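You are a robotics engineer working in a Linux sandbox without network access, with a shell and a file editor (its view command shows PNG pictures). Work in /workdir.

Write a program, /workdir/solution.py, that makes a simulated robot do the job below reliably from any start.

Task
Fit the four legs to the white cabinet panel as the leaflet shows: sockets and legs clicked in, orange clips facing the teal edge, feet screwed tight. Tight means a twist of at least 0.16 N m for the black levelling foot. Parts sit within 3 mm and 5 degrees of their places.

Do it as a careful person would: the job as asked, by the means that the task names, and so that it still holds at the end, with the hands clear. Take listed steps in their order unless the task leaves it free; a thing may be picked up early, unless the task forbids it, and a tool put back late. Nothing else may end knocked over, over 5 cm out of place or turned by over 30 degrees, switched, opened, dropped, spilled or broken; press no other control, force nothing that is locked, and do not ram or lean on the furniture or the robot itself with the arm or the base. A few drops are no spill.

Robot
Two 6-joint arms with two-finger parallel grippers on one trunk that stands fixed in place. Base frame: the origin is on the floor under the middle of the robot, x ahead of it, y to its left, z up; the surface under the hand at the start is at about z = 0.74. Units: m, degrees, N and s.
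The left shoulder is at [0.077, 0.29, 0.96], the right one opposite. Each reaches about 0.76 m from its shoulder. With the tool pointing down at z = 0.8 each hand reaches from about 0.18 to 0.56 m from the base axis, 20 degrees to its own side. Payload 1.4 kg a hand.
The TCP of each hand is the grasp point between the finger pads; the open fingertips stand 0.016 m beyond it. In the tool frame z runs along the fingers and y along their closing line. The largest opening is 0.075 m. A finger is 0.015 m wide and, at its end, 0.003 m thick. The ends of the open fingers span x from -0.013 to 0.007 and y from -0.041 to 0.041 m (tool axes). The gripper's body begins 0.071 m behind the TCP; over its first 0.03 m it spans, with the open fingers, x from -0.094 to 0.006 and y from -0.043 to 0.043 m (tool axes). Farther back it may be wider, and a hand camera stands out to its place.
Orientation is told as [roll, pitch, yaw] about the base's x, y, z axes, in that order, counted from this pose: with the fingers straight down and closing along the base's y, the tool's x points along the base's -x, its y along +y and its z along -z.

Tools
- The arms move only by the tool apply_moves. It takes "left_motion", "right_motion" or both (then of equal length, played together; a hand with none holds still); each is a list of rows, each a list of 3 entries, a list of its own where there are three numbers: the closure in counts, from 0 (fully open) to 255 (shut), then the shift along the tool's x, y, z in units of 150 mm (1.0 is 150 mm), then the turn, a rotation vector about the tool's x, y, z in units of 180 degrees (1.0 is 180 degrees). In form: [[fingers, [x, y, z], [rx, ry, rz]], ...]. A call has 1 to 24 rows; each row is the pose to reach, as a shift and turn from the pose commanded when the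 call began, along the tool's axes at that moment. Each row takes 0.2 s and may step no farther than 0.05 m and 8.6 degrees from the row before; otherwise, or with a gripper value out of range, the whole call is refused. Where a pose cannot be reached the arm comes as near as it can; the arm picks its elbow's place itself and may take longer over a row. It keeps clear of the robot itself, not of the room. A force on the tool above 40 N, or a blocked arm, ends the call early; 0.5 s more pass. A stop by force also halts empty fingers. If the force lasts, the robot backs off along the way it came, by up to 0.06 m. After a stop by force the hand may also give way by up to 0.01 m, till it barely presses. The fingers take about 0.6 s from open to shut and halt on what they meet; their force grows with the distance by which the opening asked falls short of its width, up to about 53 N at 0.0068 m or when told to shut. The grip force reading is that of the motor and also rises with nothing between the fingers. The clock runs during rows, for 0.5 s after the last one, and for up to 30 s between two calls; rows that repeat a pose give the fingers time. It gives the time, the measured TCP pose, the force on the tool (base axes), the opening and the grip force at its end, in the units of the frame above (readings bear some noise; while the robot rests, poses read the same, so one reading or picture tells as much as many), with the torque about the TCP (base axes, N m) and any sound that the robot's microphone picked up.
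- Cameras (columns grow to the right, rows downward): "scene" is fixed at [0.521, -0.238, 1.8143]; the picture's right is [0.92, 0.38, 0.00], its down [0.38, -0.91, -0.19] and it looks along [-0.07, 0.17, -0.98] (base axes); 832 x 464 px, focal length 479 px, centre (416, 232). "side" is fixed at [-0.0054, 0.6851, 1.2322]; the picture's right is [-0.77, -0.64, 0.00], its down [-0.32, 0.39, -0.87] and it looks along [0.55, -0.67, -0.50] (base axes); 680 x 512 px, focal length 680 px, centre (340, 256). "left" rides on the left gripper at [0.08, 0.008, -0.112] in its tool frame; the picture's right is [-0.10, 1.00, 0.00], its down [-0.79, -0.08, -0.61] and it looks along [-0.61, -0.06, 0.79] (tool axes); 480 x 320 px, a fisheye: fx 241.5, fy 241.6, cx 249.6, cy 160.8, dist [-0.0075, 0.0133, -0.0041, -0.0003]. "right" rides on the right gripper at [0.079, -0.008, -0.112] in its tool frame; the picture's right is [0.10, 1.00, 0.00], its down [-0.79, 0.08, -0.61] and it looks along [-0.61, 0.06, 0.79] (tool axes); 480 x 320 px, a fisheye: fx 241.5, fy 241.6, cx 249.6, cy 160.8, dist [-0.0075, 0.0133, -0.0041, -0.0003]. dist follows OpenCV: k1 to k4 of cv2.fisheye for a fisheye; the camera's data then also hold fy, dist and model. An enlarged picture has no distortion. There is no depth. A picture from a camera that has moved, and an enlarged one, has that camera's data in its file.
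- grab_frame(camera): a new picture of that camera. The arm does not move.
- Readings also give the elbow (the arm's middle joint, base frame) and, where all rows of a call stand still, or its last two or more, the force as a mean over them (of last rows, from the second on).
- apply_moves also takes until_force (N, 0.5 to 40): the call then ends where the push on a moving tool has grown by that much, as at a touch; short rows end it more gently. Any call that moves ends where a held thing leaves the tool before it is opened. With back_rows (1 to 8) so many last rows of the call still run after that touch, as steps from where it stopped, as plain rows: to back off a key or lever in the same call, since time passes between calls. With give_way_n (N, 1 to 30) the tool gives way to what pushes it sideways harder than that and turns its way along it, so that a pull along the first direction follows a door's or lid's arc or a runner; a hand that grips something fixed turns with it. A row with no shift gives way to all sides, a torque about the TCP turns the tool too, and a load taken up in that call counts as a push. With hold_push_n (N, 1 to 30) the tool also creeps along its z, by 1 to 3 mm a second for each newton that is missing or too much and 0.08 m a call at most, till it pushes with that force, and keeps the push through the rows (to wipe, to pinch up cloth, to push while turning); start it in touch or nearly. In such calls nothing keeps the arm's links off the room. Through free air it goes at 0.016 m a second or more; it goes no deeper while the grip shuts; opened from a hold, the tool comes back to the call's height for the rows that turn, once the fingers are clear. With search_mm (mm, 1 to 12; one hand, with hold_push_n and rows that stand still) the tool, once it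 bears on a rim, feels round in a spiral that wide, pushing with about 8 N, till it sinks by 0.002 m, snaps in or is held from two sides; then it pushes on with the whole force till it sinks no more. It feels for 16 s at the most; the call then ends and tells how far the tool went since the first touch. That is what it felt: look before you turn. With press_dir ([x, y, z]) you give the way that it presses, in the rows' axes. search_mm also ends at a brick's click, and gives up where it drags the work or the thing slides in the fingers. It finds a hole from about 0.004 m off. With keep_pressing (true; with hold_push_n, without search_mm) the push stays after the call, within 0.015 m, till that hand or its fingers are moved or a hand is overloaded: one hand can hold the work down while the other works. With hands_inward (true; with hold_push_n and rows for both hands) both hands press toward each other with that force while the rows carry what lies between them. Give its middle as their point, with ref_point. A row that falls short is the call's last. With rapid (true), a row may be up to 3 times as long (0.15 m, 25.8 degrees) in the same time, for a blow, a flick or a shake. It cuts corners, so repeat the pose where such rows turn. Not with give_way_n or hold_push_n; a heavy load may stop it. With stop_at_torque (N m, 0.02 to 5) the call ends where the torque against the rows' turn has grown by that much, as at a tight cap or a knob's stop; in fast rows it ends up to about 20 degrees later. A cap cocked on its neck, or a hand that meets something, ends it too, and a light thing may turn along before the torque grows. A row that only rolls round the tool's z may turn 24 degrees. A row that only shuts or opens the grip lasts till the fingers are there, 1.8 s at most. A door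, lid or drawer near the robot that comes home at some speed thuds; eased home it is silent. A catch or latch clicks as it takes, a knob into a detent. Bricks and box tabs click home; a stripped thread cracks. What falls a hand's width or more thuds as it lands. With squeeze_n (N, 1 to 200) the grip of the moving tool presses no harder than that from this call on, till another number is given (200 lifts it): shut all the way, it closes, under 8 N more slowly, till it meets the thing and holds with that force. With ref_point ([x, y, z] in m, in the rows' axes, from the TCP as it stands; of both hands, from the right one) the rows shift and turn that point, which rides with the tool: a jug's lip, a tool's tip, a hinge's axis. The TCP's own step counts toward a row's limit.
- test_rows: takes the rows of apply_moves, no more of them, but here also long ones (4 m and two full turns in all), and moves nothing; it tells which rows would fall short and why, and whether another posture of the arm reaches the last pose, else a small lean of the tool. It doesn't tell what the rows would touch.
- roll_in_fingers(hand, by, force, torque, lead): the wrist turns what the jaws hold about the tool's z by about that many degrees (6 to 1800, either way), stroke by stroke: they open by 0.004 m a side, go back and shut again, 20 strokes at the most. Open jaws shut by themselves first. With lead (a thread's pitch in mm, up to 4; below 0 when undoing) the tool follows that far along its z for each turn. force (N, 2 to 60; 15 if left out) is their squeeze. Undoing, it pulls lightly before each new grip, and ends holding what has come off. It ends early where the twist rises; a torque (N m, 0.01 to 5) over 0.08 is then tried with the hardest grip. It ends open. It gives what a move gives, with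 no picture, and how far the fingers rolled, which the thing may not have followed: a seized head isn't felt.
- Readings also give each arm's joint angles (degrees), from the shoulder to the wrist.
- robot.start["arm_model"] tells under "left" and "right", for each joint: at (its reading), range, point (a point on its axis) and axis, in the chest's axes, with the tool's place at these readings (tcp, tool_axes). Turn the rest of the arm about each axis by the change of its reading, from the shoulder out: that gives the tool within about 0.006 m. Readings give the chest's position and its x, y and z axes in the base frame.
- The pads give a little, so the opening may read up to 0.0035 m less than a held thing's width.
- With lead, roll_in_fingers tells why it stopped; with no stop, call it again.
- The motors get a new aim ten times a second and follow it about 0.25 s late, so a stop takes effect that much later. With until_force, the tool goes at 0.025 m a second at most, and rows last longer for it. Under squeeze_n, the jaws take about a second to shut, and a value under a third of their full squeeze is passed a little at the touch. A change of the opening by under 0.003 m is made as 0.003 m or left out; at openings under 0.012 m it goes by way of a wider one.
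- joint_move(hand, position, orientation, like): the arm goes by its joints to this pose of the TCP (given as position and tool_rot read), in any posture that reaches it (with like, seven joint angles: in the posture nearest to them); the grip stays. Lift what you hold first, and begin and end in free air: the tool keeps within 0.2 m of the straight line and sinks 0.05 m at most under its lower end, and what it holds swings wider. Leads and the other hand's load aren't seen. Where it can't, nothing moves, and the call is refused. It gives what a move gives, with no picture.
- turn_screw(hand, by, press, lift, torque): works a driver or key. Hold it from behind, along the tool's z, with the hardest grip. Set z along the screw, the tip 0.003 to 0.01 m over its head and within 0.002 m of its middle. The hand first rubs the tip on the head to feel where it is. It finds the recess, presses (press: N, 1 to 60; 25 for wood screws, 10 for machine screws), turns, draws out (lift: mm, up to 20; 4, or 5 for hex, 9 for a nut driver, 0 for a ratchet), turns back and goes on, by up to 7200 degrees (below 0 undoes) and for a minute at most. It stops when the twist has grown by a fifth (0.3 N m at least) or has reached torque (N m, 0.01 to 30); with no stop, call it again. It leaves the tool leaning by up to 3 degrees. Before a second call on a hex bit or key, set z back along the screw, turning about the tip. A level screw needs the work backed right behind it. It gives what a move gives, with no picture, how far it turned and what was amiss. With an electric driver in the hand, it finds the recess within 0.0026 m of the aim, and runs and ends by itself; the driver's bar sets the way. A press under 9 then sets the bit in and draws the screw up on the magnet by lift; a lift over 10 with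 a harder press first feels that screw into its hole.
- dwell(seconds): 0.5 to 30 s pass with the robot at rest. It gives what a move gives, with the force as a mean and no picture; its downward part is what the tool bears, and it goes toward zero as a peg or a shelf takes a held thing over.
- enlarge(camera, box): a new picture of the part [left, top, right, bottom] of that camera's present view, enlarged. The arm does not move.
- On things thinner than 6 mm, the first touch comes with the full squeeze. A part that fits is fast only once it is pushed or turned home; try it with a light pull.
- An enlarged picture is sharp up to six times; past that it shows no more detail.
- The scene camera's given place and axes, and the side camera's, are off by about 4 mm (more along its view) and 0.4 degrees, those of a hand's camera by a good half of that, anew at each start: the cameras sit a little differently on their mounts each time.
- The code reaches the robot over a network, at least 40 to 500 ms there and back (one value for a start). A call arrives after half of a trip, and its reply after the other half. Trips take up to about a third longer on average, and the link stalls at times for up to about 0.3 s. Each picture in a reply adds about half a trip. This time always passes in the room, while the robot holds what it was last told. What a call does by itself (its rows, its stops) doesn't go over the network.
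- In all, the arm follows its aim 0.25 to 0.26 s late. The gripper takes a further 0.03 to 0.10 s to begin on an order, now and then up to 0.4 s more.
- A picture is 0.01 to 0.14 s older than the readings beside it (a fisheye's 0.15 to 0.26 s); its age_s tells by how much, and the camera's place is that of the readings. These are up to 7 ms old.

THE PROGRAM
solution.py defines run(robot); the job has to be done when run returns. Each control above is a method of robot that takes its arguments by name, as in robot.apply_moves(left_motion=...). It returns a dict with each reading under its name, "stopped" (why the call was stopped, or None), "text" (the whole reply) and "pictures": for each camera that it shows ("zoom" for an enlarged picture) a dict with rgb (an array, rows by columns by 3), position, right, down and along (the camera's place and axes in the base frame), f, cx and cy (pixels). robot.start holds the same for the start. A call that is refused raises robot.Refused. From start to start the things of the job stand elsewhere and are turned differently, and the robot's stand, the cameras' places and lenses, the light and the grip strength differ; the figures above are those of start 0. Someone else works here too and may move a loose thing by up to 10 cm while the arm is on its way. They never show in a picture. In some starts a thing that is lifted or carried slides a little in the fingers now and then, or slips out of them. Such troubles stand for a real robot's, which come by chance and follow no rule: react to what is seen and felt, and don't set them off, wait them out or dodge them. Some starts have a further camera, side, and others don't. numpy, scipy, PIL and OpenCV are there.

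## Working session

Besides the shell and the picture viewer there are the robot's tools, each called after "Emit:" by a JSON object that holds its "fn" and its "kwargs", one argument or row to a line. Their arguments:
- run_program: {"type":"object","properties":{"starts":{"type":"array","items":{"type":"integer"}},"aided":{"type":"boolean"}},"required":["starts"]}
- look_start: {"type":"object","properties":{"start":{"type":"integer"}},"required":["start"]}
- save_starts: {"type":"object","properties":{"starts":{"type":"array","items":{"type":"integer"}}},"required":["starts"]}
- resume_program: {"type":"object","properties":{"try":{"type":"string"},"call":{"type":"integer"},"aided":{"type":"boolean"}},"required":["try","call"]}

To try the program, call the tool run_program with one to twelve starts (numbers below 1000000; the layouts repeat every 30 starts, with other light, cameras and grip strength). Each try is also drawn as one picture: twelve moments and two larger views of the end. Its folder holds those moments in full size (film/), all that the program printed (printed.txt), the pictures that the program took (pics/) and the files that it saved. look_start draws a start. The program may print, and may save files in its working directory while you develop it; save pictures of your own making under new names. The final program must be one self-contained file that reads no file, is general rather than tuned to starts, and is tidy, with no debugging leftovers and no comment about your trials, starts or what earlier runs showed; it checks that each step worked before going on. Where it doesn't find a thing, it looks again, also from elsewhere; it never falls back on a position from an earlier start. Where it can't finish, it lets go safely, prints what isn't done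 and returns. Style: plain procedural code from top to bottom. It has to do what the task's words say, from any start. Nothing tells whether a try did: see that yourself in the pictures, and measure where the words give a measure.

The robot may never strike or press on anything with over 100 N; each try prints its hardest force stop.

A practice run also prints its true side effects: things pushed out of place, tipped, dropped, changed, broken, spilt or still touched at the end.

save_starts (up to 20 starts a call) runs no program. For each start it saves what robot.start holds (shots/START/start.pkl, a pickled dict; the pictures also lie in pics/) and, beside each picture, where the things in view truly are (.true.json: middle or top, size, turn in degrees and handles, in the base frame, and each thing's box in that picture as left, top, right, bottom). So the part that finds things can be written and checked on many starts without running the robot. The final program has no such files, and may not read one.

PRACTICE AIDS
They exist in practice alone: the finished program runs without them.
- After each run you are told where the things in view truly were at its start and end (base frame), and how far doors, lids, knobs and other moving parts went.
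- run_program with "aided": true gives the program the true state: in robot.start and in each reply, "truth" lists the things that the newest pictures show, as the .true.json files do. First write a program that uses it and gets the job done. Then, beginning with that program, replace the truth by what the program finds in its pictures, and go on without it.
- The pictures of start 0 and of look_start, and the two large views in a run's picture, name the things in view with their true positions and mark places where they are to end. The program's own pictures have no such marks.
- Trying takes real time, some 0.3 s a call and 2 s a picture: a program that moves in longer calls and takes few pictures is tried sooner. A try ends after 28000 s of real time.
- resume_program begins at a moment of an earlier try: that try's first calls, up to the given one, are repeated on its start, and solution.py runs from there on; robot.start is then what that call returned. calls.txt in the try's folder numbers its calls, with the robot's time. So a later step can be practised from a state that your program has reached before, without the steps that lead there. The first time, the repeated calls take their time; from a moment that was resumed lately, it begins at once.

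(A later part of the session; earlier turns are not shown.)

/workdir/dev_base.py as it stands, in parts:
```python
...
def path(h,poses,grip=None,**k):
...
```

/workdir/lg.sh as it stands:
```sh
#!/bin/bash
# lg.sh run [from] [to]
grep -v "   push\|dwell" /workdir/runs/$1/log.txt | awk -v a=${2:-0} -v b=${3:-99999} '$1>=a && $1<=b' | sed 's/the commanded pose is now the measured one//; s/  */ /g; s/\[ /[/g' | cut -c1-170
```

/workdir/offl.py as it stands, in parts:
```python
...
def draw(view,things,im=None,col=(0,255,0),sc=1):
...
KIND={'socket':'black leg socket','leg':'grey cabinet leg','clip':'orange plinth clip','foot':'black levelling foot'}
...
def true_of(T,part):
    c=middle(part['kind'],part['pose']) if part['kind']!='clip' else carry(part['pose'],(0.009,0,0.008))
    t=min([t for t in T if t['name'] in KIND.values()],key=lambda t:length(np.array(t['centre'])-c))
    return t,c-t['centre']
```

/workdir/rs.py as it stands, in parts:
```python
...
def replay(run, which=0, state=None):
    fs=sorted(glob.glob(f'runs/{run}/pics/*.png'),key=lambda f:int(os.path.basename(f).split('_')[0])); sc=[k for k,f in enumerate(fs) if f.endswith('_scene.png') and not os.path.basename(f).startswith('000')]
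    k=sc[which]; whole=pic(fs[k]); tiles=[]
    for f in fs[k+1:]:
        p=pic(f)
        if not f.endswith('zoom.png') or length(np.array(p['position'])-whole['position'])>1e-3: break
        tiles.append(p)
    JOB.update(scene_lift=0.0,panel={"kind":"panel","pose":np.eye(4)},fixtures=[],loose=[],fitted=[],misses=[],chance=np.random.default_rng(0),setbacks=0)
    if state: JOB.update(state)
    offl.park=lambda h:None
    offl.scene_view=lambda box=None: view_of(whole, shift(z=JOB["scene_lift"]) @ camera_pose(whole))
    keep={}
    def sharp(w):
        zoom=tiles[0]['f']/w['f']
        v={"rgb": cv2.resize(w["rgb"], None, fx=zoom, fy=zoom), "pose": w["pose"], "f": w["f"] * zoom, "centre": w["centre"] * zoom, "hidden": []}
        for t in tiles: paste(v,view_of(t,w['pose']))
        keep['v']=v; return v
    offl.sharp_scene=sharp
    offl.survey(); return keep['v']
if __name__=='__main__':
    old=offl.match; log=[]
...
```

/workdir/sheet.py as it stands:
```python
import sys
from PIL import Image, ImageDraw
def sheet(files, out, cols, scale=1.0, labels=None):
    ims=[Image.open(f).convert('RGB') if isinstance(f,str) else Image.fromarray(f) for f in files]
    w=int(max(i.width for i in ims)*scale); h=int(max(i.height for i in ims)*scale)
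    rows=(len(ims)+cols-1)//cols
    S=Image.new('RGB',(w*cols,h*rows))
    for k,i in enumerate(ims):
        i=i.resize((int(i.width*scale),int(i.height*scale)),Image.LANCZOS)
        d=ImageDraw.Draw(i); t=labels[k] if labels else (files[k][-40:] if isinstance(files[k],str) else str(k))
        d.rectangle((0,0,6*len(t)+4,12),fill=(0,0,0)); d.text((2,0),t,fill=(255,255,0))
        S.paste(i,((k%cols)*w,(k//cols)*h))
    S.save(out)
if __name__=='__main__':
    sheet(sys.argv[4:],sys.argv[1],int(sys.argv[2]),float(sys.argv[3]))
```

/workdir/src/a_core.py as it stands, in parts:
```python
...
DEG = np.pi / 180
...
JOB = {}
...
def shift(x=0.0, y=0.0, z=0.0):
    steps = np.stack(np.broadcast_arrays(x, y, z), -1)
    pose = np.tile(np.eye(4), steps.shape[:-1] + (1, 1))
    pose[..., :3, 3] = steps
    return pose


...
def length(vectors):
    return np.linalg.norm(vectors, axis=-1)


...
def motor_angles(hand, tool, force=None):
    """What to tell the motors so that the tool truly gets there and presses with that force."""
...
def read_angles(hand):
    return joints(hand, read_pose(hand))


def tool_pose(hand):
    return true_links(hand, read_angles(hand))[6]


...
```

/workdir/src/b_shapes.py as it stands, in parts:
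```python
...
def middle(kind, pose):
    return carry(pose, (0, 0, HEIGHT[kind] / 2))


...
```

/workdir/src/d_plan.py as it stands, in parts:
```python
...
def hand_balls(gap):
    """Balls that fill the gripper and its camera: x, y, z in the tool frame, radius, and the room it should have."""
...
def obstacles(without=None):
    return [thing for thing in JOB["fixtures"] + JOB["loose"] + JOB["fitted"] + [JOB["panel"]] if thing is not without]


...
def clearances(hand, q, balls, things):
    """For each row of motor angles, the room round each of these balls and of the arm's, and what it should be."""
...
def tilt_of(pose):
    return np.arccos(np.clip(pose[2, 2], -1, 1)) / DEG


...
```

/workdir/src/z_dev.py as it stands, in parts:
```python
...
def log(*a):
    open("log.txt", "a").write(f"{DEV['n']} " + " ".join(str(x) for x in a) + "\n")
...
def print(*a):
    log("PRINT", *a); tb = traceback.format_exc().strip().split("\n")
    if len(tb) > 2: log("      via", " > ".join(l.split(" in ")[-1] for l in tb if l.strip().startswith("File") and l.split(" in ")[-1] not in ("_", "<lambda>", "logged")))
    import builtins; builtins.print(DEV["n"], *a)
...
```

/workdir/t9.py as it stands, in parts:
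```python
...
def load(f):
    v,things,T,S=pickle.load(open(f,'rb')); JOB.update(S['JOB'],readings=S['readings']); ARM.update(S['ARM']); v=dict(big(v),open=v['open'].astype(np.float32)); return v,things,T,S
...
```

```bash
cd /workdir && f() { ./lg.sh 033_start$1 $2 $3 | grep -v "STEP\|snap\|survey"; echo ----; }; f 63 238 362; f 69 60 80; f 69 288 452;  f 69 675 687; f 69 985 999; f 64 95 131; f 64 335 344
```

```text
239 plan left 4.4 [295.6 339.1 755. ] tilt 91 stage [475.4 55.4]
243 look_at share 0.75 found 132 moved [-0. 0.5 2.7] 0deg err[-2.5 -0.4 1.7] tilt 91/90
247 shut 0.0311 tilt 24
251 in_hand share 0.99 found 63 moved [-1.6 0.3 0.2] [0.2 1. 0.5] err[1.4 1.2 -1.1] tilt 89/89
256 plan right 0.6 [440. 20. 774.] tilt 90 
262 look_at share 0.85 found 42 moved [-4. 0.1 1.5] 1deg err[-1.1 0.2 1.5] tilt 89/90
262 PRINT Setback: the leg is not where it was.
262 via persist > fit_part > pick > look_at
272 plan right 3.7 [436.4 19.2 773.1] tilt 91 
275 look_at share 0.88 found 42 moved [1.7 5.8 -0.1] 175deg err[0.8 5.6 -1. ] tilt 93/90
275 PRINT Setback: the leg is not where it was.
275 via persist > fit_part > pick > look_at
285 plan left 4.6 [383.7 377.9 755.3] tilt 91 stage [590. 20.]
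287 look_at share 0.81 found 132 moved [-0.2 -0.4 3. ] 1deg err[-3. -0. 2.3] tilt 90/90
291 shut 0.0313 tilt 30
295 in_hand share 0.91 found 64 moved [-0.7 0.2 0.2] [-0. -0.1 -0.1] err[0.5 1. -0.6] tilt 90/90
299 plan right 0.6 [540. 20. 774.] tilt 90 
305 look_at share 0.71 found 153 moved [0.9 -0.4 -0.1] 1deg err[0.5 0.1 -0.1] tilt 89/90
308 shut 0.0311 tilt 30
311 in_hand share 0.95 found 65 moved [-2.8 0.2 2.9] [0.7 -0.8 1.1] err[3.1 1.9 -0.8] tilt 90/89
314 in_hand share 0.91 found 67 moved [-0.2 -0.4 1. ] [-0.3 -0. -0.5] err[1.9 0.3 -3. ] tilt 1/1
315 at_hole share 1.00 found 16 moved [0.4 -1.1 0. ] [0. -0. -0.1] | socket 1.00 43 top [-0.6 0.8 0.3] tilt 1.5
318 enters True [-1.4 1.7 -12.4] tilt 61
319 sinks True [-0.9 0.8 2.6]
325 at_hole share 1.00 found 52 moved [-0.6 0.3 0.1] [-0.1 -0. -0. ] | leg 0.78 156 top [-0. -0.3 1.3] tilt 0.1
333 plan left 6.8 [436.4 19.2 773.1] tilt 92 
337 look_at share 0.81 found 136 moved [-1.3 0.2 1.1] 3deg err[-2.3 -0.1 0.2] tilt 89/90
341 shut 0.0306 tilt 37
342 ! stopped in row 3 (left hand): the held thing left the tool; 
343 PRINT Setback: the left arm stopped: stopped in row 3 (left hand): the held thing left the tool; .
343 via persist > fit_part > pick > steer > nudge > move
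353 plan left 1.0 [420. 35.4 773.9] tilt 91 
356 look_at share 0.80 found 153 moved [-0.8 1.3 0.8] 2deg err[-1.2 1.3 0.6] tilt 89/90
361 shut 0.0308 tilt 37
----
62 shut 0.043 tilt 30
65 in_hand share 1.00 found 74 moved [-2. 0.5 4.8] [-0.1 0.6 0.1] err[4.5 1.5 1.2] tilt 1/0
67 in_hand share 1.00 found 66 moved [-4.4 0.2 -0.4] [0.1 -0.4 -0. ] err[8. 4.6 1.1] tilt 0/0
68 at_hole share 1.00 found 138 moved [7.7 4.9 0.7] [-0. 0.1 0.1]
74 enters True [-0.5 -1.5 -9.6] tilt 30
76 sinks True [-1.1 -0.4 -3.7]
78 PRINT Setback: the right arm does not reach there.
78 via persist > fit_part > insert > steer > nudge
----
290 plan right 6.6 [364.6 -293.2 754.6] tilt 90 stage [515.4 95.4]
295 look_at share 0.82 found 156 moved [5.3 1.4 0.5] 1deg err[7.2 -0.4 -0.9] tilt 89/90
299 shut 0.0308 tilt 16
303 in_hand share 0.97 found 66 moved [-1.7 0.7 2.9] [0. 0.4 0.1] err[2. 3.4 -2.1] tilt 90/91
307 plan right 0.5 [480. 60. 774.] tilt 90 
309 look_at share 0.86 found 64 moved [3.1 -1.7 -1.8] 1deg err[6.5 4.6 -1.8] tilt 90/90
312 shut 0.0308 tilt 53
315 in_hand share 0.98 found 29 moved [1.8 0.4 -1.2] [0.3 -0.1 0.2] err[5.8 2.4 -0.7] tilt 89/89
316 ! stopped in row 5 (right hand): the held thing left the tool; 
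317 PRINT Setback: the right arm stopped: stopped in row 5 (right hand): the held thing left the tool; .
317 via persist > fit_part > insert > travel > follow_route > move
325 plan left 2.6 [452.9 41.1 774. ] tilt 85 
329 look_at share 0.59 found 74 moved [3. 7.4 2. ] 11deg err[3.2 6.7 2.1] tilt 91/90
329 PRINT Setback: the leg is not where it was.
329 via persist > fit_part > pick > look_at
339 plan right 5.6 [452.9 41.1 774. ] tilt 85 
343 look_at share 0.78 found 77 moved [-10.3 0.6 -1.8] 6deg err[-10.1 -0.1 -1.8] tilt 91/90
348 shut 0.0308 tilt 54
350 ! stopped in row 4 (right hand): the held thing left the tool; 
351 PRINT Setback: the right arm stopped: stopped in row 4 (right hand): the held thing left the tool; .
351 via persist > fit_part > pick > steer > nudge > move
364 search []
368 search []
370 search []
375 search []
380 search [('leg', [417.0, -22.0, 774.0], np.float64(0.59))]
384 search []
389 search []
393 search [('clip', [776.0, -261.0, 749.0], np.float64(0.87))]
395 search []
400 search [('socket', [625.0, 212.0, 766.0], np.float64(0.63))]
405 search []
410 search []
413 search []
413 plan right 2.6 [424.4 44.1 773.4] tilt 91 
419 look_at share 0.88 found 133 moved [-1.6 3.4 -0.2] 1deg err[-0.9 2.6 -0.8] tilt 90/90
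422 shut 0.0308 tilt 45
425 in_hand share 0.89 found 36 moved [-4.9 0.4 6.6] [0.5 -0.1 0.5] err[5. 5.7 -1. ] tilt 89/89
428 in_hand share 0.95 found 40 moved [0.2 -1.1 2.5] [-0.2 0. -0.2] err[3.5 -0.6 -6.8] tilt 1/1
429 at_hole share 1.00 found 22 moved [2.2 -1.5 -0.1] [-0. -0. -0.2] | socket 1.00 41 top [0. 0.8 0.1] tilt 0.9
433 enters True [0.2 -1. -9. ] tilt 45
434 sinks True [0.5 0.7 -0.1]
440 at_hole share 1.00 found 108 moved [0.1 1.4 -0.2] [0. 0.1 0.1] | leg 0.89 153 top [1.8 1.7 3. ] tilt 2.0
451 PRINT Setback: the leg does not click in.
451 via persist > fit_part > click_in
----
679 stroke 97 z 879.4 T 0.04 F [-7.8 -5.8 0.9]
686 turned 290
686 PRINT Setback: the right hand is held up.
686 via persist > fit_part > screw_tight > steer
----
991 stroke 157 z 881.3 T 0.06 F [-0.3 -2.1 2.8]
998 turned 314
998 PRINT Setback: the right hand is held up.
998 via persist > fit_part > screw_tight > steer
----
95 enters True [-3.2 0.6 -4. ] tilt 1
100 ! stopped in row 11 (left hand): the arm was blocked; 
102 ! stopped in row 13 (left hand): the arm was blocked; 
103 sinks True [-2.3 -3. 2. ]
105 PRINT Setback: the left arm does not reach there.
105 via persist > fit_part > insert > steer > nudge
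116 at_hole share 1.00 found 112 moved [-0.5 0.7 -0.2] [0.1 0.2 0.2] | socket 0.84 113 top [-0.6 1.7 5.3] tilt 1.3
119 shut 0.0422 tilt 22
124 ! stopped in row 11 (left hand): the arm was blocked; 
126 ! stopped in row 13 (left hand): the arm was blocked; 
130 PRINT Setback: the socket does not click in.
130 via persist > fit_part > click_in
----
336 plan left 0.6 [460. 20. 774.] tilt 90 
343 look_at share 0.80 found 51 moved [-3.7 -0.1 -0.2] 3deg err[-0.7 1.8 -0.2] tilt 89/90
343 PRINT Setback: the leg is not where it was.
343 via persist > fit_part > pick > look_at
----
```

```bash
cd /workdir && for s in 61 62 63 64 65 66 67 69; do echo "== $s"; grep "calibrate" runs/033_start$s/log.txt | sed 's/  */ /g'; grep "at_hole\|STEP" runs/033_start$s/log.txt | sed 's/  */ /g; s/\[ /[/g' | awk '/STEP/{s=$3 $4} /at_hole/{ if (s ~ /socket/) printf "%s %s %s; ", $8,$9,$10}'; echo; done; ./lg.sh 033_start69 640 700 | grep -v survey; grep -h turned runs/033_*/log.txt | awk '{printf "%s ", $3}'
```

```text
== 61
29 calibrate left [1.1 1.7 0.5 0.6 0.1 0.6 1. 1.6 0.5 0.9]
52 calibrate right [1.1 0.5 1.1 0.8 0.4 0.8 0.7 0.7 0.7 0.3]
[-1.3 2.8 0.4]; [-0.8 -1.2 0.1]; [-1.6 1.9 -0.9]; [1.4 0.7 0.2]; 
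== 62
30 calibrate left [0.9 0.4 1.4 0.8 0.5 0.3 0.5 0.5 1. 0.4]
53 calibrate right [0.7 0.5 1.1 0.9 0.5 0.7 0.8 0.8 0.8 0.7]
[-0.1 -0.9 -0.1]; [-2.6 -1. 0.1]; [0.5 -1.5 -0.; [-3.1 0.6 2.2]; 
== 63
28 calibrate left [0.7 0.2 0.8 1.4 0.4 0.7 1. 0.5 0.8 0.5]
51 calibrate right [1.4 0.5 1. 0.3 0.7 0.5 0.4 0.5 0.5 0.4]
[0.4 -1.1 0.; [0.4 -0.3 0.; [1.3 -0.1 0.2]; [1.9 1.5 0.4]; [0.7 -0. 1.1]; [-1.2 -0.1 1.2]; 
== 64
28 calibrate left [0.4 0.4 0.7 0.9 0.3 0.7 0.6 0.4 1.3 1.7]
51 calibrate right [1. 0.7 1.1 1.3 0.5 0.4 0.5 0.5 0.9 0.6]
[-0.3 -0.1 0.1]; [4.9 -1.8 0.2]; [-0.5 0.7 -0.2]; [-0.6 0.1 -0.; [-0.8 0. 0.4]; [-0.9 0.5 0.3]; 
== 65
27 calibrate left [1.6 0.4 0.5 0.7 0.6 0.6 0.6 1.5 1.2]
50 calibrate right [0.7 0.5 1.1 0.5 0.4 0.4 0.8 0.6 0.4 1.4]
[1.5 -2.4 2.4]; [1.4 0.6 1.5]; [-0.8 2.4 0.5]; [-2.2 -2.6 -0.5]; [-2.5 -1.4 -0.; 
== 66
29 calibrate left [1.2 0.3 0.5 0.8 0.8 0.5 0.9 0.5 1.2 0.3]
53 calibrate right [0.4 0.3 0.3 1.3 0.4 0.4 0.6 0.9 0.5 0.7]
[-0.2 -0.3 -0.1]; [0.1 -0.4 -0.; [1.4 0.7 -0.; [1.7 0.1 0.3]; [-1. -0.1 1.5]; [-1. 0.6 1.7]; [-1.1 -0.5 0.2]; 
== 67
29 calibrate left [0.7 0.7 0.7 0.4 0.6 1.1 1.7 0.8 0.9 0.6]
52 calibrate right [1.7 0.5 0.8 0.4 0.4 0.8 0.5 0.8 0.8 0.4]
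[-1.4 0.1 0.2]; [1. 1. -1.]; [-0.3 -0. -0.3]; [0.4 0.5 -0.; 
== 69
28 calibrate left [0.8 0.5 0.4 0.7 0.4 0.3 0.6 0.4 0.2 0.6]
51 calibrate right [1.9 0.5 0.8 0.4 0.7 0.4 0.5 0.5 0.7 1.1]
[7.7 4.9 0.7]; [1.2 -0.2 -0.1]; [2.1 2.4 0.1]; [0.5 -0.1 0.1]; 
640 in_hand share 1.00 found 79 moved [1. 0.2 -0.6] [0.5 0.4 -0.3] err[4.4 0.3 0.7] tilt 2/1
642 in_hand share 0.97 found 80 moved [0.7 0.4 -1.1] [0.3 0. -0.2] err[0.1 -2.1 -0.3] tilt 0/2
643 at_hole share 1.00 found 67 moved [-0.3 -1.9 0.2] [-0.2 0. -0.2] | leg 0.78 157 top [0.3 0.8 -0.2] tilt 0.8
649 enters True [-1.8 -0.6 -9.9] tilt 38
650 sinks True [-2.4 0.1 1.5]
655 at_hole share 0.91 found 49 moved [3.6 -0.1 0.3] [0. -0.1 -0.1] | foot 0.84 97 top [-0.2 1.5 0.3] tilt 1.7
662 stroke 96 z 882.8 T 0.08 F [-8.6 -6.5 -0.3]
671 stroke 96 z 883.5 T 0.07 F [-9.3 -5.8 0.4]
679 stroke 97 z 879.4 T 0.04 F [-7.8 -5.8 0.9]
686 turned 290
686 PRINT Setback: the right hand is held up.
686 via persist > fit_part > screw_tight > steer
696 STEP ('foot', 1) t 1053
699 at_hole share 0.94 found 50 moved [2.8 0.9 0.3] [0.1 -0.1 0.2] | foot 0.88 97 top [0.1 0.9 -3.4] tilt 0.8
1083 1082 1075 1081 1080 1077 1075 1075 1081 1073 1077 1072 1077 1081 1080 290 1074 1077 314 1076 1077 
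```

```bash
cd /workdir && grep -H "at_clip" runs/033_*/log.txt | sed 's/runs.033_start//; s/.log.txt//; s/  */ /g; s/\[ /[/g' | cut -c1-140; grep -h "enters" runs/033_*/log.txt | awk '{print $3}' | sort | uniq -c; ./lg.sh 033_start61 520 612 | grep -v "survey"
```

```text
61:577 at_clip panel 1.00 55 clip 1.00 29 askew 1.5 [0.4 0.4 29.9] err[-0.4 1.3 1.9] tilt 0/0 head 0.2
61:758 at_clip panel 1.00 59 clip 0.90 105 askew 0.3 [0.5 -0. 28.2] err[0.9 0.9 0.2] tilt 1/0 head -0.9
62:885 at_clip panel 1.00 77 clip 0.88 103 askew -0.1 [0.8 -0. 28.1] err[0.3 0.2 0.1] tilt 1/0 head -0.1
62:915 at_clip panel 1.00 86 clip 0.90 116 askew -0.4 [-0.6 0.4 25.8] err[1.1 1.1 -2.8] tilt 1/0 head 0.5
62:1424 at_clip panel 1.00 43 clip 0.98 93 askew 0.6 [-0.3 -0.7 27.6] err[0.6 -0.3 -0.4] tilt 1/0 head 0.1
62:1429 at_clip panel 1.00 138 clip 0.97 92 askew -1.3 [-1. -1.6 26.9] err[1.2 1. -1.5] tilt 1/0 head -0.8
63:516 at_clip panel 1.00 85 clip 0.90 110 askew -1.8 [-0.5 -0. 26.5] err[1.8 -1.4 -1.6] tilt 1/0 head 0.2
63:545 at_clip panel 1.00 56 clip 1.00 96 askew 0.8 [-0.5 -0.9 27.2] err[-1. 1.3 -1.1] tilt 1/0 head -0.0
63:1041 at_clip panel 0.76 74 clip 0.72 90 askew -1.6 [0.4 -0.4 27.1] err[-0.5 0.9 -0.5] tilt 1/0 head 0.5
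63:1047 at_clip panel 0.00 1 clip 0.00 1 askew 0.8 [0. -0. 28.] err[1.4 -1.6 0. ] tilt 0/0 head 0.9
64:414 at_clip panel 1.00 81 clip 0.95 104 askew -1.6 [0.3 -0.6 26.8] err[-0.1 0.4 -1.6] tilt 1/0 head -0.6
64:442 at_clip panel 1.00 66 clip 0.99 100 askew -0.6 [-0.5 -1.2 26.5] err[2.4 0.1 -2.4] tilt 1/0 head -0.5
64:959 at_clip panel 0.98 58 clip 0.91 95 askew -3.0 [-0.8 1.1 25.7] err[-1.6 -0.7 -2. ] tilt 1/0 head 0.4
64:963 at_clip panel 1.00 43 clip 1.00 50 askew -4.2 [0.6 1.2 26.4] err[2.3 -2.3 -0.6] tilt 1/0 head -0.6
64:974 at_clip panel 1.00 38 clip 0.89 53 askew -3.5 [0.8 0.9 27.9] err[3.3 0.7 0.4] tilt 1/0 head 0.5
64:981 at_clip panel 0.99 80 clip 1.00 30 askew -2.4 [-0.8 -0.2 27.9] err[2.1 -0.4 -0.2] tilt 0/0 head 1.2
64:991 at_clip panel 0.99 84 clip 1.00 27 askew -1.5 [-0.4 -0.1 28.7] err[4.5 1.1 0.3] tilt 0/0 head 1.2
64:997 at_clip panel 1.00 96 clip 0.95 106 askew -0.3 [-1. 0. 28.4] err[2.3 -0.3 0.1] tilt 1/0 head 0.4
69:556 at_clip panel 1.00 78 clip 0.85 96 askew 3.5 [1. -1. 26.9] err[-0.4 1. -0.8] tilt 1/0 head 0.0
69:559 at_clip panel 1.00 59 clip 0.86 80 askew 3.2 [0.4 -0.1 29.5] err[3.7 -1.1 1.6] tilt 2/0 head -0.5
69:570 at_clip panel 1.00 59 clip 0.91 86 askew 0.0 [0.3 -0.4 28.9] err[2.8 -1.2 1.1] tilt 2/0 head 0.4
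69:627 at_clip panel 1.00 45 clip 0.93 97 askew 0.9 [0.4 -0.1 29.7] err[1.7 1.3 2. ] tilt 1/0 head 0.5
69:1207 at_clip panel 0.99 105 clip 0.95 83 askew -0.7 [-0.1 -0.8 28.5] err[-0.1 -1.1 0.5] tilt 0/0 head -1.1
69:1209 at_clip panel 1.00 119 clip 0.95 95 askew 0.1 [0. -0.2 28.1] err[-0.9 0.2 -0.1] tilt 0/0 head -0.3
     76 False
     85 True
      1 persist
522 ! ['heard: snap']
524 STEP ('clip', 3) t 845
524 plan left 4.8 [637.1 374. 748. ] tilt 2 stage [460. 80.]
527 look_at share 0.82 found 161 moved [1.9 -0.8 -0.7] 1deg err[3. -0.3 -0.7] tilt 1/0 head 0.1
536 shut 0.0425 tilt 24
540 in_hand share 0.81 found 89 moved [-4.2 0.1 3.5] [-1.3 -2.3 1.1] err[3.6 -5.3 -3.4] tilt 2/2 head -2.0
544 plan right 0.8 [460. 80. 766.] tilt 0 
551 look_at share 0.94 found 140 moved [-5.5 9.1 -0.9] 1deg err[-1.5 4.3 -0.9] tilt 1/0 head -1.1
555 shut 0.0427 tilt 38
558 in_hand share 1.00 found 80 moved [-1.1 0.5 -0.8] [0.4 0.7 0.2] err[-0.3 2.5 0.4] tilt 1/1 head -0.7
560 in_hand share 0.96 found 80 moved [-0.7 -0.7 1.2] [-0.3 -0.6 -0.1] err[-0.1 3.4 0. ] tilt 0/1 head -0.8
561 at_hole share 1.00 found 122 moved [-2. 0.5 0.8] [0. 0.1 -0. ] | leg 0.71 143 top [-0.2 -0.5 -0.3] tilt 0.7
564 enters True [0.6 -0.8 -9.8] tilt 38
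568 sinks True [0.8 0.1 0.9]
577 at_clip panel 1.00 55 clip 1.00 29 askew 1.5 [0.4 0.4 29.9] err[-0.4 1.3 1.9] tilt 0/0 head 0.2
577 STEP ('clip', 2) t 922
577 plan right 15.3 [751. -177.7 748. ] tilt 2 drag
584 look_at share 1.00 found 132 moved [0.3 4. -1.2] 2deg err[-0.1 3.5 -0.9] tilt 0/0 head -0.1
603 plan right 7.2 [697.2 -187.2 748.2] tilt 2 stage [460. 80.]
607 look_at share 0.97 found 114 moved [1.6 1.6 -0.3] 2deg err[1.1 1.2 0.2] tilt 0/0 head 0.7
610 shut 0.0423 tilt 45
```

```bash
cd /workdir && awk '$1>=385 && $1<=436' runs/033_start61/log.txt | grep "push\|snap" | sed 's/  */ /g' | tr '\n' ';'; echo; awk '$1>=440 && $1<=470' runs/033_start69/log.txt | grep "push\|snap\|at_hole" | sed 's/  */ /g' | tr '\n' ';'; echo; for s in 61 62 63 64 66 69; do awk '/STEP/{s=$3} /push/{f=$3} /snap/{printf "%s%s ", substr(s,3,1), f}' runs/033_start$s/log.txt; echo; done; ./lg.sh 033_start61 610 626;  ./lg.sh 033_start61 720 750; cat > t24.py <<'EOF'
from t9 import *
v,things,T,S=load('runs/033_start61/z_0625_at.pkl')
hand='left'; tool=tool_pose(hand); print(tool[:3,3]*1000, tool[:3,2]*100, read_angles(hand)/DEG)
for back in (0,0.025,0.035,0.045):
    t=tool@shift(z=back); q=motor_angles(hand,t)[None]; b=hand_balls(0.06)
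    for th in obstacles():
        r=clearances(hand,q,b,[th])[0][0]; k=r.argmin()
        if r[k]<0.012: print(back,th['kind'],th['pose'][:3,3]*1000,round(r[k]*1000,1),b[k,:4]*1000 if k<len(b) else k-len(b))
EOF
python t24.py
```

```text
388 push 14 [-0. -0.4 2. ];389 push 18 [-4.4 -1.9 2. ];390 push 22 [-4.1 -1.2 2. ];391 push 26 [-5.3 -1.7 2. ];392 push 30 [-5.4 -1.8 2. ];393 push 35 [-5.2 -1.5 2. ];411 push 14 [-0.3 -0. 2. ];412 push 18 [-5.4 -1.1 2. ];413 push 22 [-5.4 -1.5 2. ];414 push 26 [-5.3 -1.4 2. ];415 push 30 [-6.4 -1.8 2. ];416 push 35 [-4.4 -0.3 2. ];433 push 14 [-0.8 -1.2 2. ];434 ! ['heard: snap'];
440 at_hole share 1.00 found 108 moved [ 0.1 1.4 -0.2] [0. 0.1 0.1] | leg 0.89 153 top [1.8 1.7 3. ] tilt 2.0;443 push 14 [ 0.2 -1. 2. ];444 push 18 [-4.9 -3.5 2. ];445 push 22 [-4.1 -5.9 2. ];446 push 26 [-4.6 -5. 2. ];447 push 30 [-5.1 -4.6 2. ];448 push 35 [-4. -5.8 2. ];462 at_hole share 1.00 found 101 moved [ 0.1 -0.5 0.3] [-0.1 0.3 -0.1] | leg 0.91 154 top [3.3 0.9 2.2] tilt 3.4;465 push 14 [-0.9 0.4 2. ];466 ! ['heard: snap'];
s18 s18 s30 s18 l22 l22 l14 l14 
s18 s18 s18 s18 l30 l14 l14 l14 
s35 s14 s18 s18 l18 l35 l18 l14 
s18 s18 s18 s14 l18 l26 l18 l14 
s30 s22 s18 s18 l18 l22 l18 
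s18 s18 s22 s18 l26 l22 l14 l26 
610 shut 0.0423 tilt 45
614 in_hand share 0.99 found 71 moved [-0.9 -0.6 -0.1] [0.2 -0.1 0.4] err[-2.2 2. 0.8] tilt 0/1 head -0.0
618 plan left 2.4 [460. 80. 766.] tilt 0 
625 look_at share 0.94 found 151 moved [0.5 1.2 -0.2] 1deg err[-1.4 -0.6 -0.2] tilt 1/0 head -1.1
720 search []
725 search []
725 plan left 5.9 [464.1 48.7 765.7] tilt 2 
731 look_at share 0.80 found 176 moved [-0.6 -0.6 0. ] 2deg err[-1.4 -1.1 -0.6] tilt 2/0 head -0.3
736 shut 0.0427 tilt 24
739 in_hand share 0.81 found 126 moved [0.3 -0.6 -0.9] [-0.4 1.2 -3.3] err[-0.3 -0.1 0.1] tilt 2/0 head -1.0
742 in_hand share 0.82 found 130 moved [-0.7 -0.4 0. ] [-0.9 -1.5 0.3] err[2.7 1.8 0.1] tilt 2/2 head -0.5
743 at_hole share 1.00 found 59 moved [1.4 1.2 0.4] [0.1 -0. 0.2] | leg 0.77 124 top [0.6 0.9 0.4] tilt 0.8
746 enters True [-0.9 -0.5 -12.2] tilt 22
750 sinks True [1. 0.4 -0.2]
[477.7 109.  815.4] [-30.2 -52.6 -79.5] [-17.6  53.9  65.2  69.4  37.4 107. ]
0 leg [435.5 184.1 763. ] 11.9 [ -4.3 -40.3 -50.   10.3]
0.025 clip [460.4  81.4 757.9] 6.2 [ 4.3 31.7 14.5  1.7]
0.035 clip [460.4  81.4 757.9] 2.8 [ 4.3 31.7 14.5  1.7]
0.045 clip [460.4  81.4 757.9] 1.5 [ 3.2 32.8  6.   2.8]
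0.045 panel [509.9  78.7 758. ] 5.7 [  4.3 -31.7  14.5   1.7]
```

```bash
cd /workdir && cat > rs2.py <<'EOF'
# replay surveys of runs against the truth:  rs2.py 'glob of s_*.pkl' [show]
import offl
from offl import *
from rs import replay
import os
np.set_printoptions(precision=3)
def again(f):
    run=f.split('/')[1]; n=int(f[-8:-4]); T,S=pickle.load(open(f,'rb'))
    ns=sorted(int(os.path.basename(p).split('_')[0]) for p in glob.glob(f'runs/{run}/pics/*_scene.png'))[1:]
    which=sorted(glob.glob(f'runs/{run}/s_*.pkl')).index(f)
    first=int(open(f'runs/{run}/log.txt').readline().split()[0])
    which=max(k for k,m in enumerate(ns) if m<=n-(first if ns[0]<first else 0))
    st={k:S['JOB'][k] for k in ('scene_lift','panel','fitted')}
    return replay(run,which,st),T,S
if __name__=='__main__':
  old=offl.match; log=[]
  def m(*a):
    r=old(*a); log.append(r); return r
  offl.match=m; tot=0; bad=0
  for f in sorted(sum([glob.glob(g) for g in sys.argv[1].split(',')],[])):
    log.clear(); v,T,S=again(f); tot+=1
    loose=[t for t in T if t['name'] in KIND.values() and min(length((np.array(t['centre'])-middle(p['kind'],p['pose'])+S['off'])[:2])+(KIND[p['kind']]!=t['name']) for p in JOB['fitted']+[{'kind':'leg','pose':np.eye(4)}])>0.02]
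    msg=''
    for p in JOB['loose']:
        t,e=true_of(T,p); e=e-S['off']
        if t['name']!=KIND[p['kind']] or length(e)>0.012: msg+=f" FALSE {p['kind']}{middle(p['kind'],p['pose'])} sh {p['share']:.2f}"
        else:
            if t in loose: loose.remove(t)
            if abs(tilt_of(p['pose'])-t.get('tilt',0))>14: msg+=f" TILT {p['kind']} {tilt_of(p['pose']):.0f}/{t.get('tilt')}"
    for t in loose: msg+=f" MISSED {t['name']} {t['centre']} {t.get('tilt')}"
    R=[p['ridges'] for p in JOB['loose'] if 'ridges' in p and p['ridges'][1]<3*p['ridges'][0]]
    if R: msg+=f' ridges {np.array(R)}'
    if msg: print(f[5:],msg,flush=True); bad+=1
    if len(sys.argv)>2:
        for r in log: print('  ',r['kind'],middle(r['kind'],r['pose']),round(tilt_of(r['pose'])),round(r['share'],2),round(r['outline']),round(r['merit']),round(r.get('fill',0),2), any(r is p for p in JOB['loose']))
        print(JOB['table']); Image.fromarray(draw(v,JOB['loose'])).save('v/a.png')
  print(bad,'of',tot)
EOF
sed -i '1,3s/^import offl$/import offl\nfrom PIL import Image/' rs2.py; ls runs/033_*/s_*.pkl | wc -l; time python rs2.py 'runs/033_start61/s_0277.pkl' show
```

```text
85
033_start61/s_0277.pkl  FALSE socket[0.325 0.136 0.761] sh 1.00 FALSE socket[ 0.605 -0.148  0.765] sh 1.00 FALSE socket[0.411 0.287 0.761] sh 1.00 FALSE socket[ 0.516 -0.16   0.765] sh 1.00 FALSE leg[ 0.493 -0.248  0.756] sh 0.95 FALSE leg[ 0.338 -0.096  0.755] sh 1.00 FALSE leg[0.336 0.308 0.756] sh 0.96 MISSED grey cabinet leg [0.473, 0.054, 0.774] 90 MISSED black levelling foot [0.281, -0.271, 0.757] 0
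   clip [0.637 0.374 0.748] 2 1.0 186 95 0 True
   clip [ 0.751 -0.178  0.748] 1 0.99 174 87 0 True
   socket [ 0.422 -0.129  0.761] 175 1.0 101 28 0 False
   foot [ 0.423 -0.128  0.757] 3 1.0 103 52 0 True
   leg [ 0.433 -0.133  0.79 ] 177 0.46 72 -9 0 False
   socket [0.509 0.379 0.761] 173 1.0 98 26 0 False
   foot [0.509 0.378 0.757] 2 1.0 108 54 0 True
   leg [0.523 0.374 0.79 ] 175 0.42 129 -16 0 False
   socket [0.356 0.407 0.761] 177 0.99 101 28 0 False
   foot [0.357 0.406 0.757] 2 1.0 103 55 0 True
   leg [0.373 0.403 0.79 ] 174 0.44 147 -14 0 False
   socket [0.325 0.136 0.761] 1 1.0 97 74 0 True
   foot [0.323 0.137 0.756] 175 1.0 103 60 0 False
   leg [0.335 0.133 0.79 ] 1 0.5 148 2 0 False
   socket [ 0.605 -0.148  0.765] 1 1.0 98 66 0 True
   foot [ 0.606 -0.147  0.772] 6 1.0 117 58 0 False
   leg [ 0.61  -0.139  0.806] 3 0.63 59 7 0 False
   socket [0.411 0.287 0.761] 2 1.0 98 79 0 True
   foot [0.409 0.289 0.756] 175 1.0 103 53 0 False
   leg [0.418 0.28  0.79 ] 1 0.55 148 11 0 False
   socket [ 0.516 -0.16   0.765] 1 1.0 95 71 0 True
   foot [ 0.518 -0.158  0.772] 8 0.89 119 46 0 False
   leg [ 0.524 -0.15   0.806] 1 0.62 59 7 0 False
   socket [0.582 0.453 0.766] 102 0.55 119 11 0 False
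   foot [0.581 0.45  0.765] 75 0.65 155 19 0 False
   leg [0.61  0.447 0.755] 92 0.95 146 67 0 True
   socket [ 0.487 -0.246  0.76 ] 1 0.19 98 -19 0 False
   foot [ 0.495 -0.244  0.765] 80 0.58 122 11 0 False
   leg [ 0.493 -0.248  0.756] 92 0.95 159 73 0 True
   socket [ 0.329 -0.118  0.761] 31 0.4 98 -13 0 False
   foot [ 0.334 -0.118  0.765] 76 0.64 116 15 0 False
   leg [ 0.338 -0.096  0.755] 89 1.0 153 84 0 True
   socket [0.318 0.294 0.761] 34 0.48 99 3 0 False
   foot [0.323 0.29  0.765] 72 0.48 130 -3 0 False
   leg [0.336 0.308 0.756] 91 0.96 144 62 0 True
   socket [ 0.284 -0.262  0.762] 35 0.91 97 23 0 False
   foot [ 0.286 -0.261  0.757] 4 0.99 103 54 0 False
   leg [ 0.303 -0.286  0.756] 89 0.48 151 -1 0 False
(np.float64(0.29018299299890016), np.float64(0.47402599024085723), np.float64(-0.3199740097591435))
1 of 1
real	0m11.128s
user	0m9.681s
sys	0m0.623s
```

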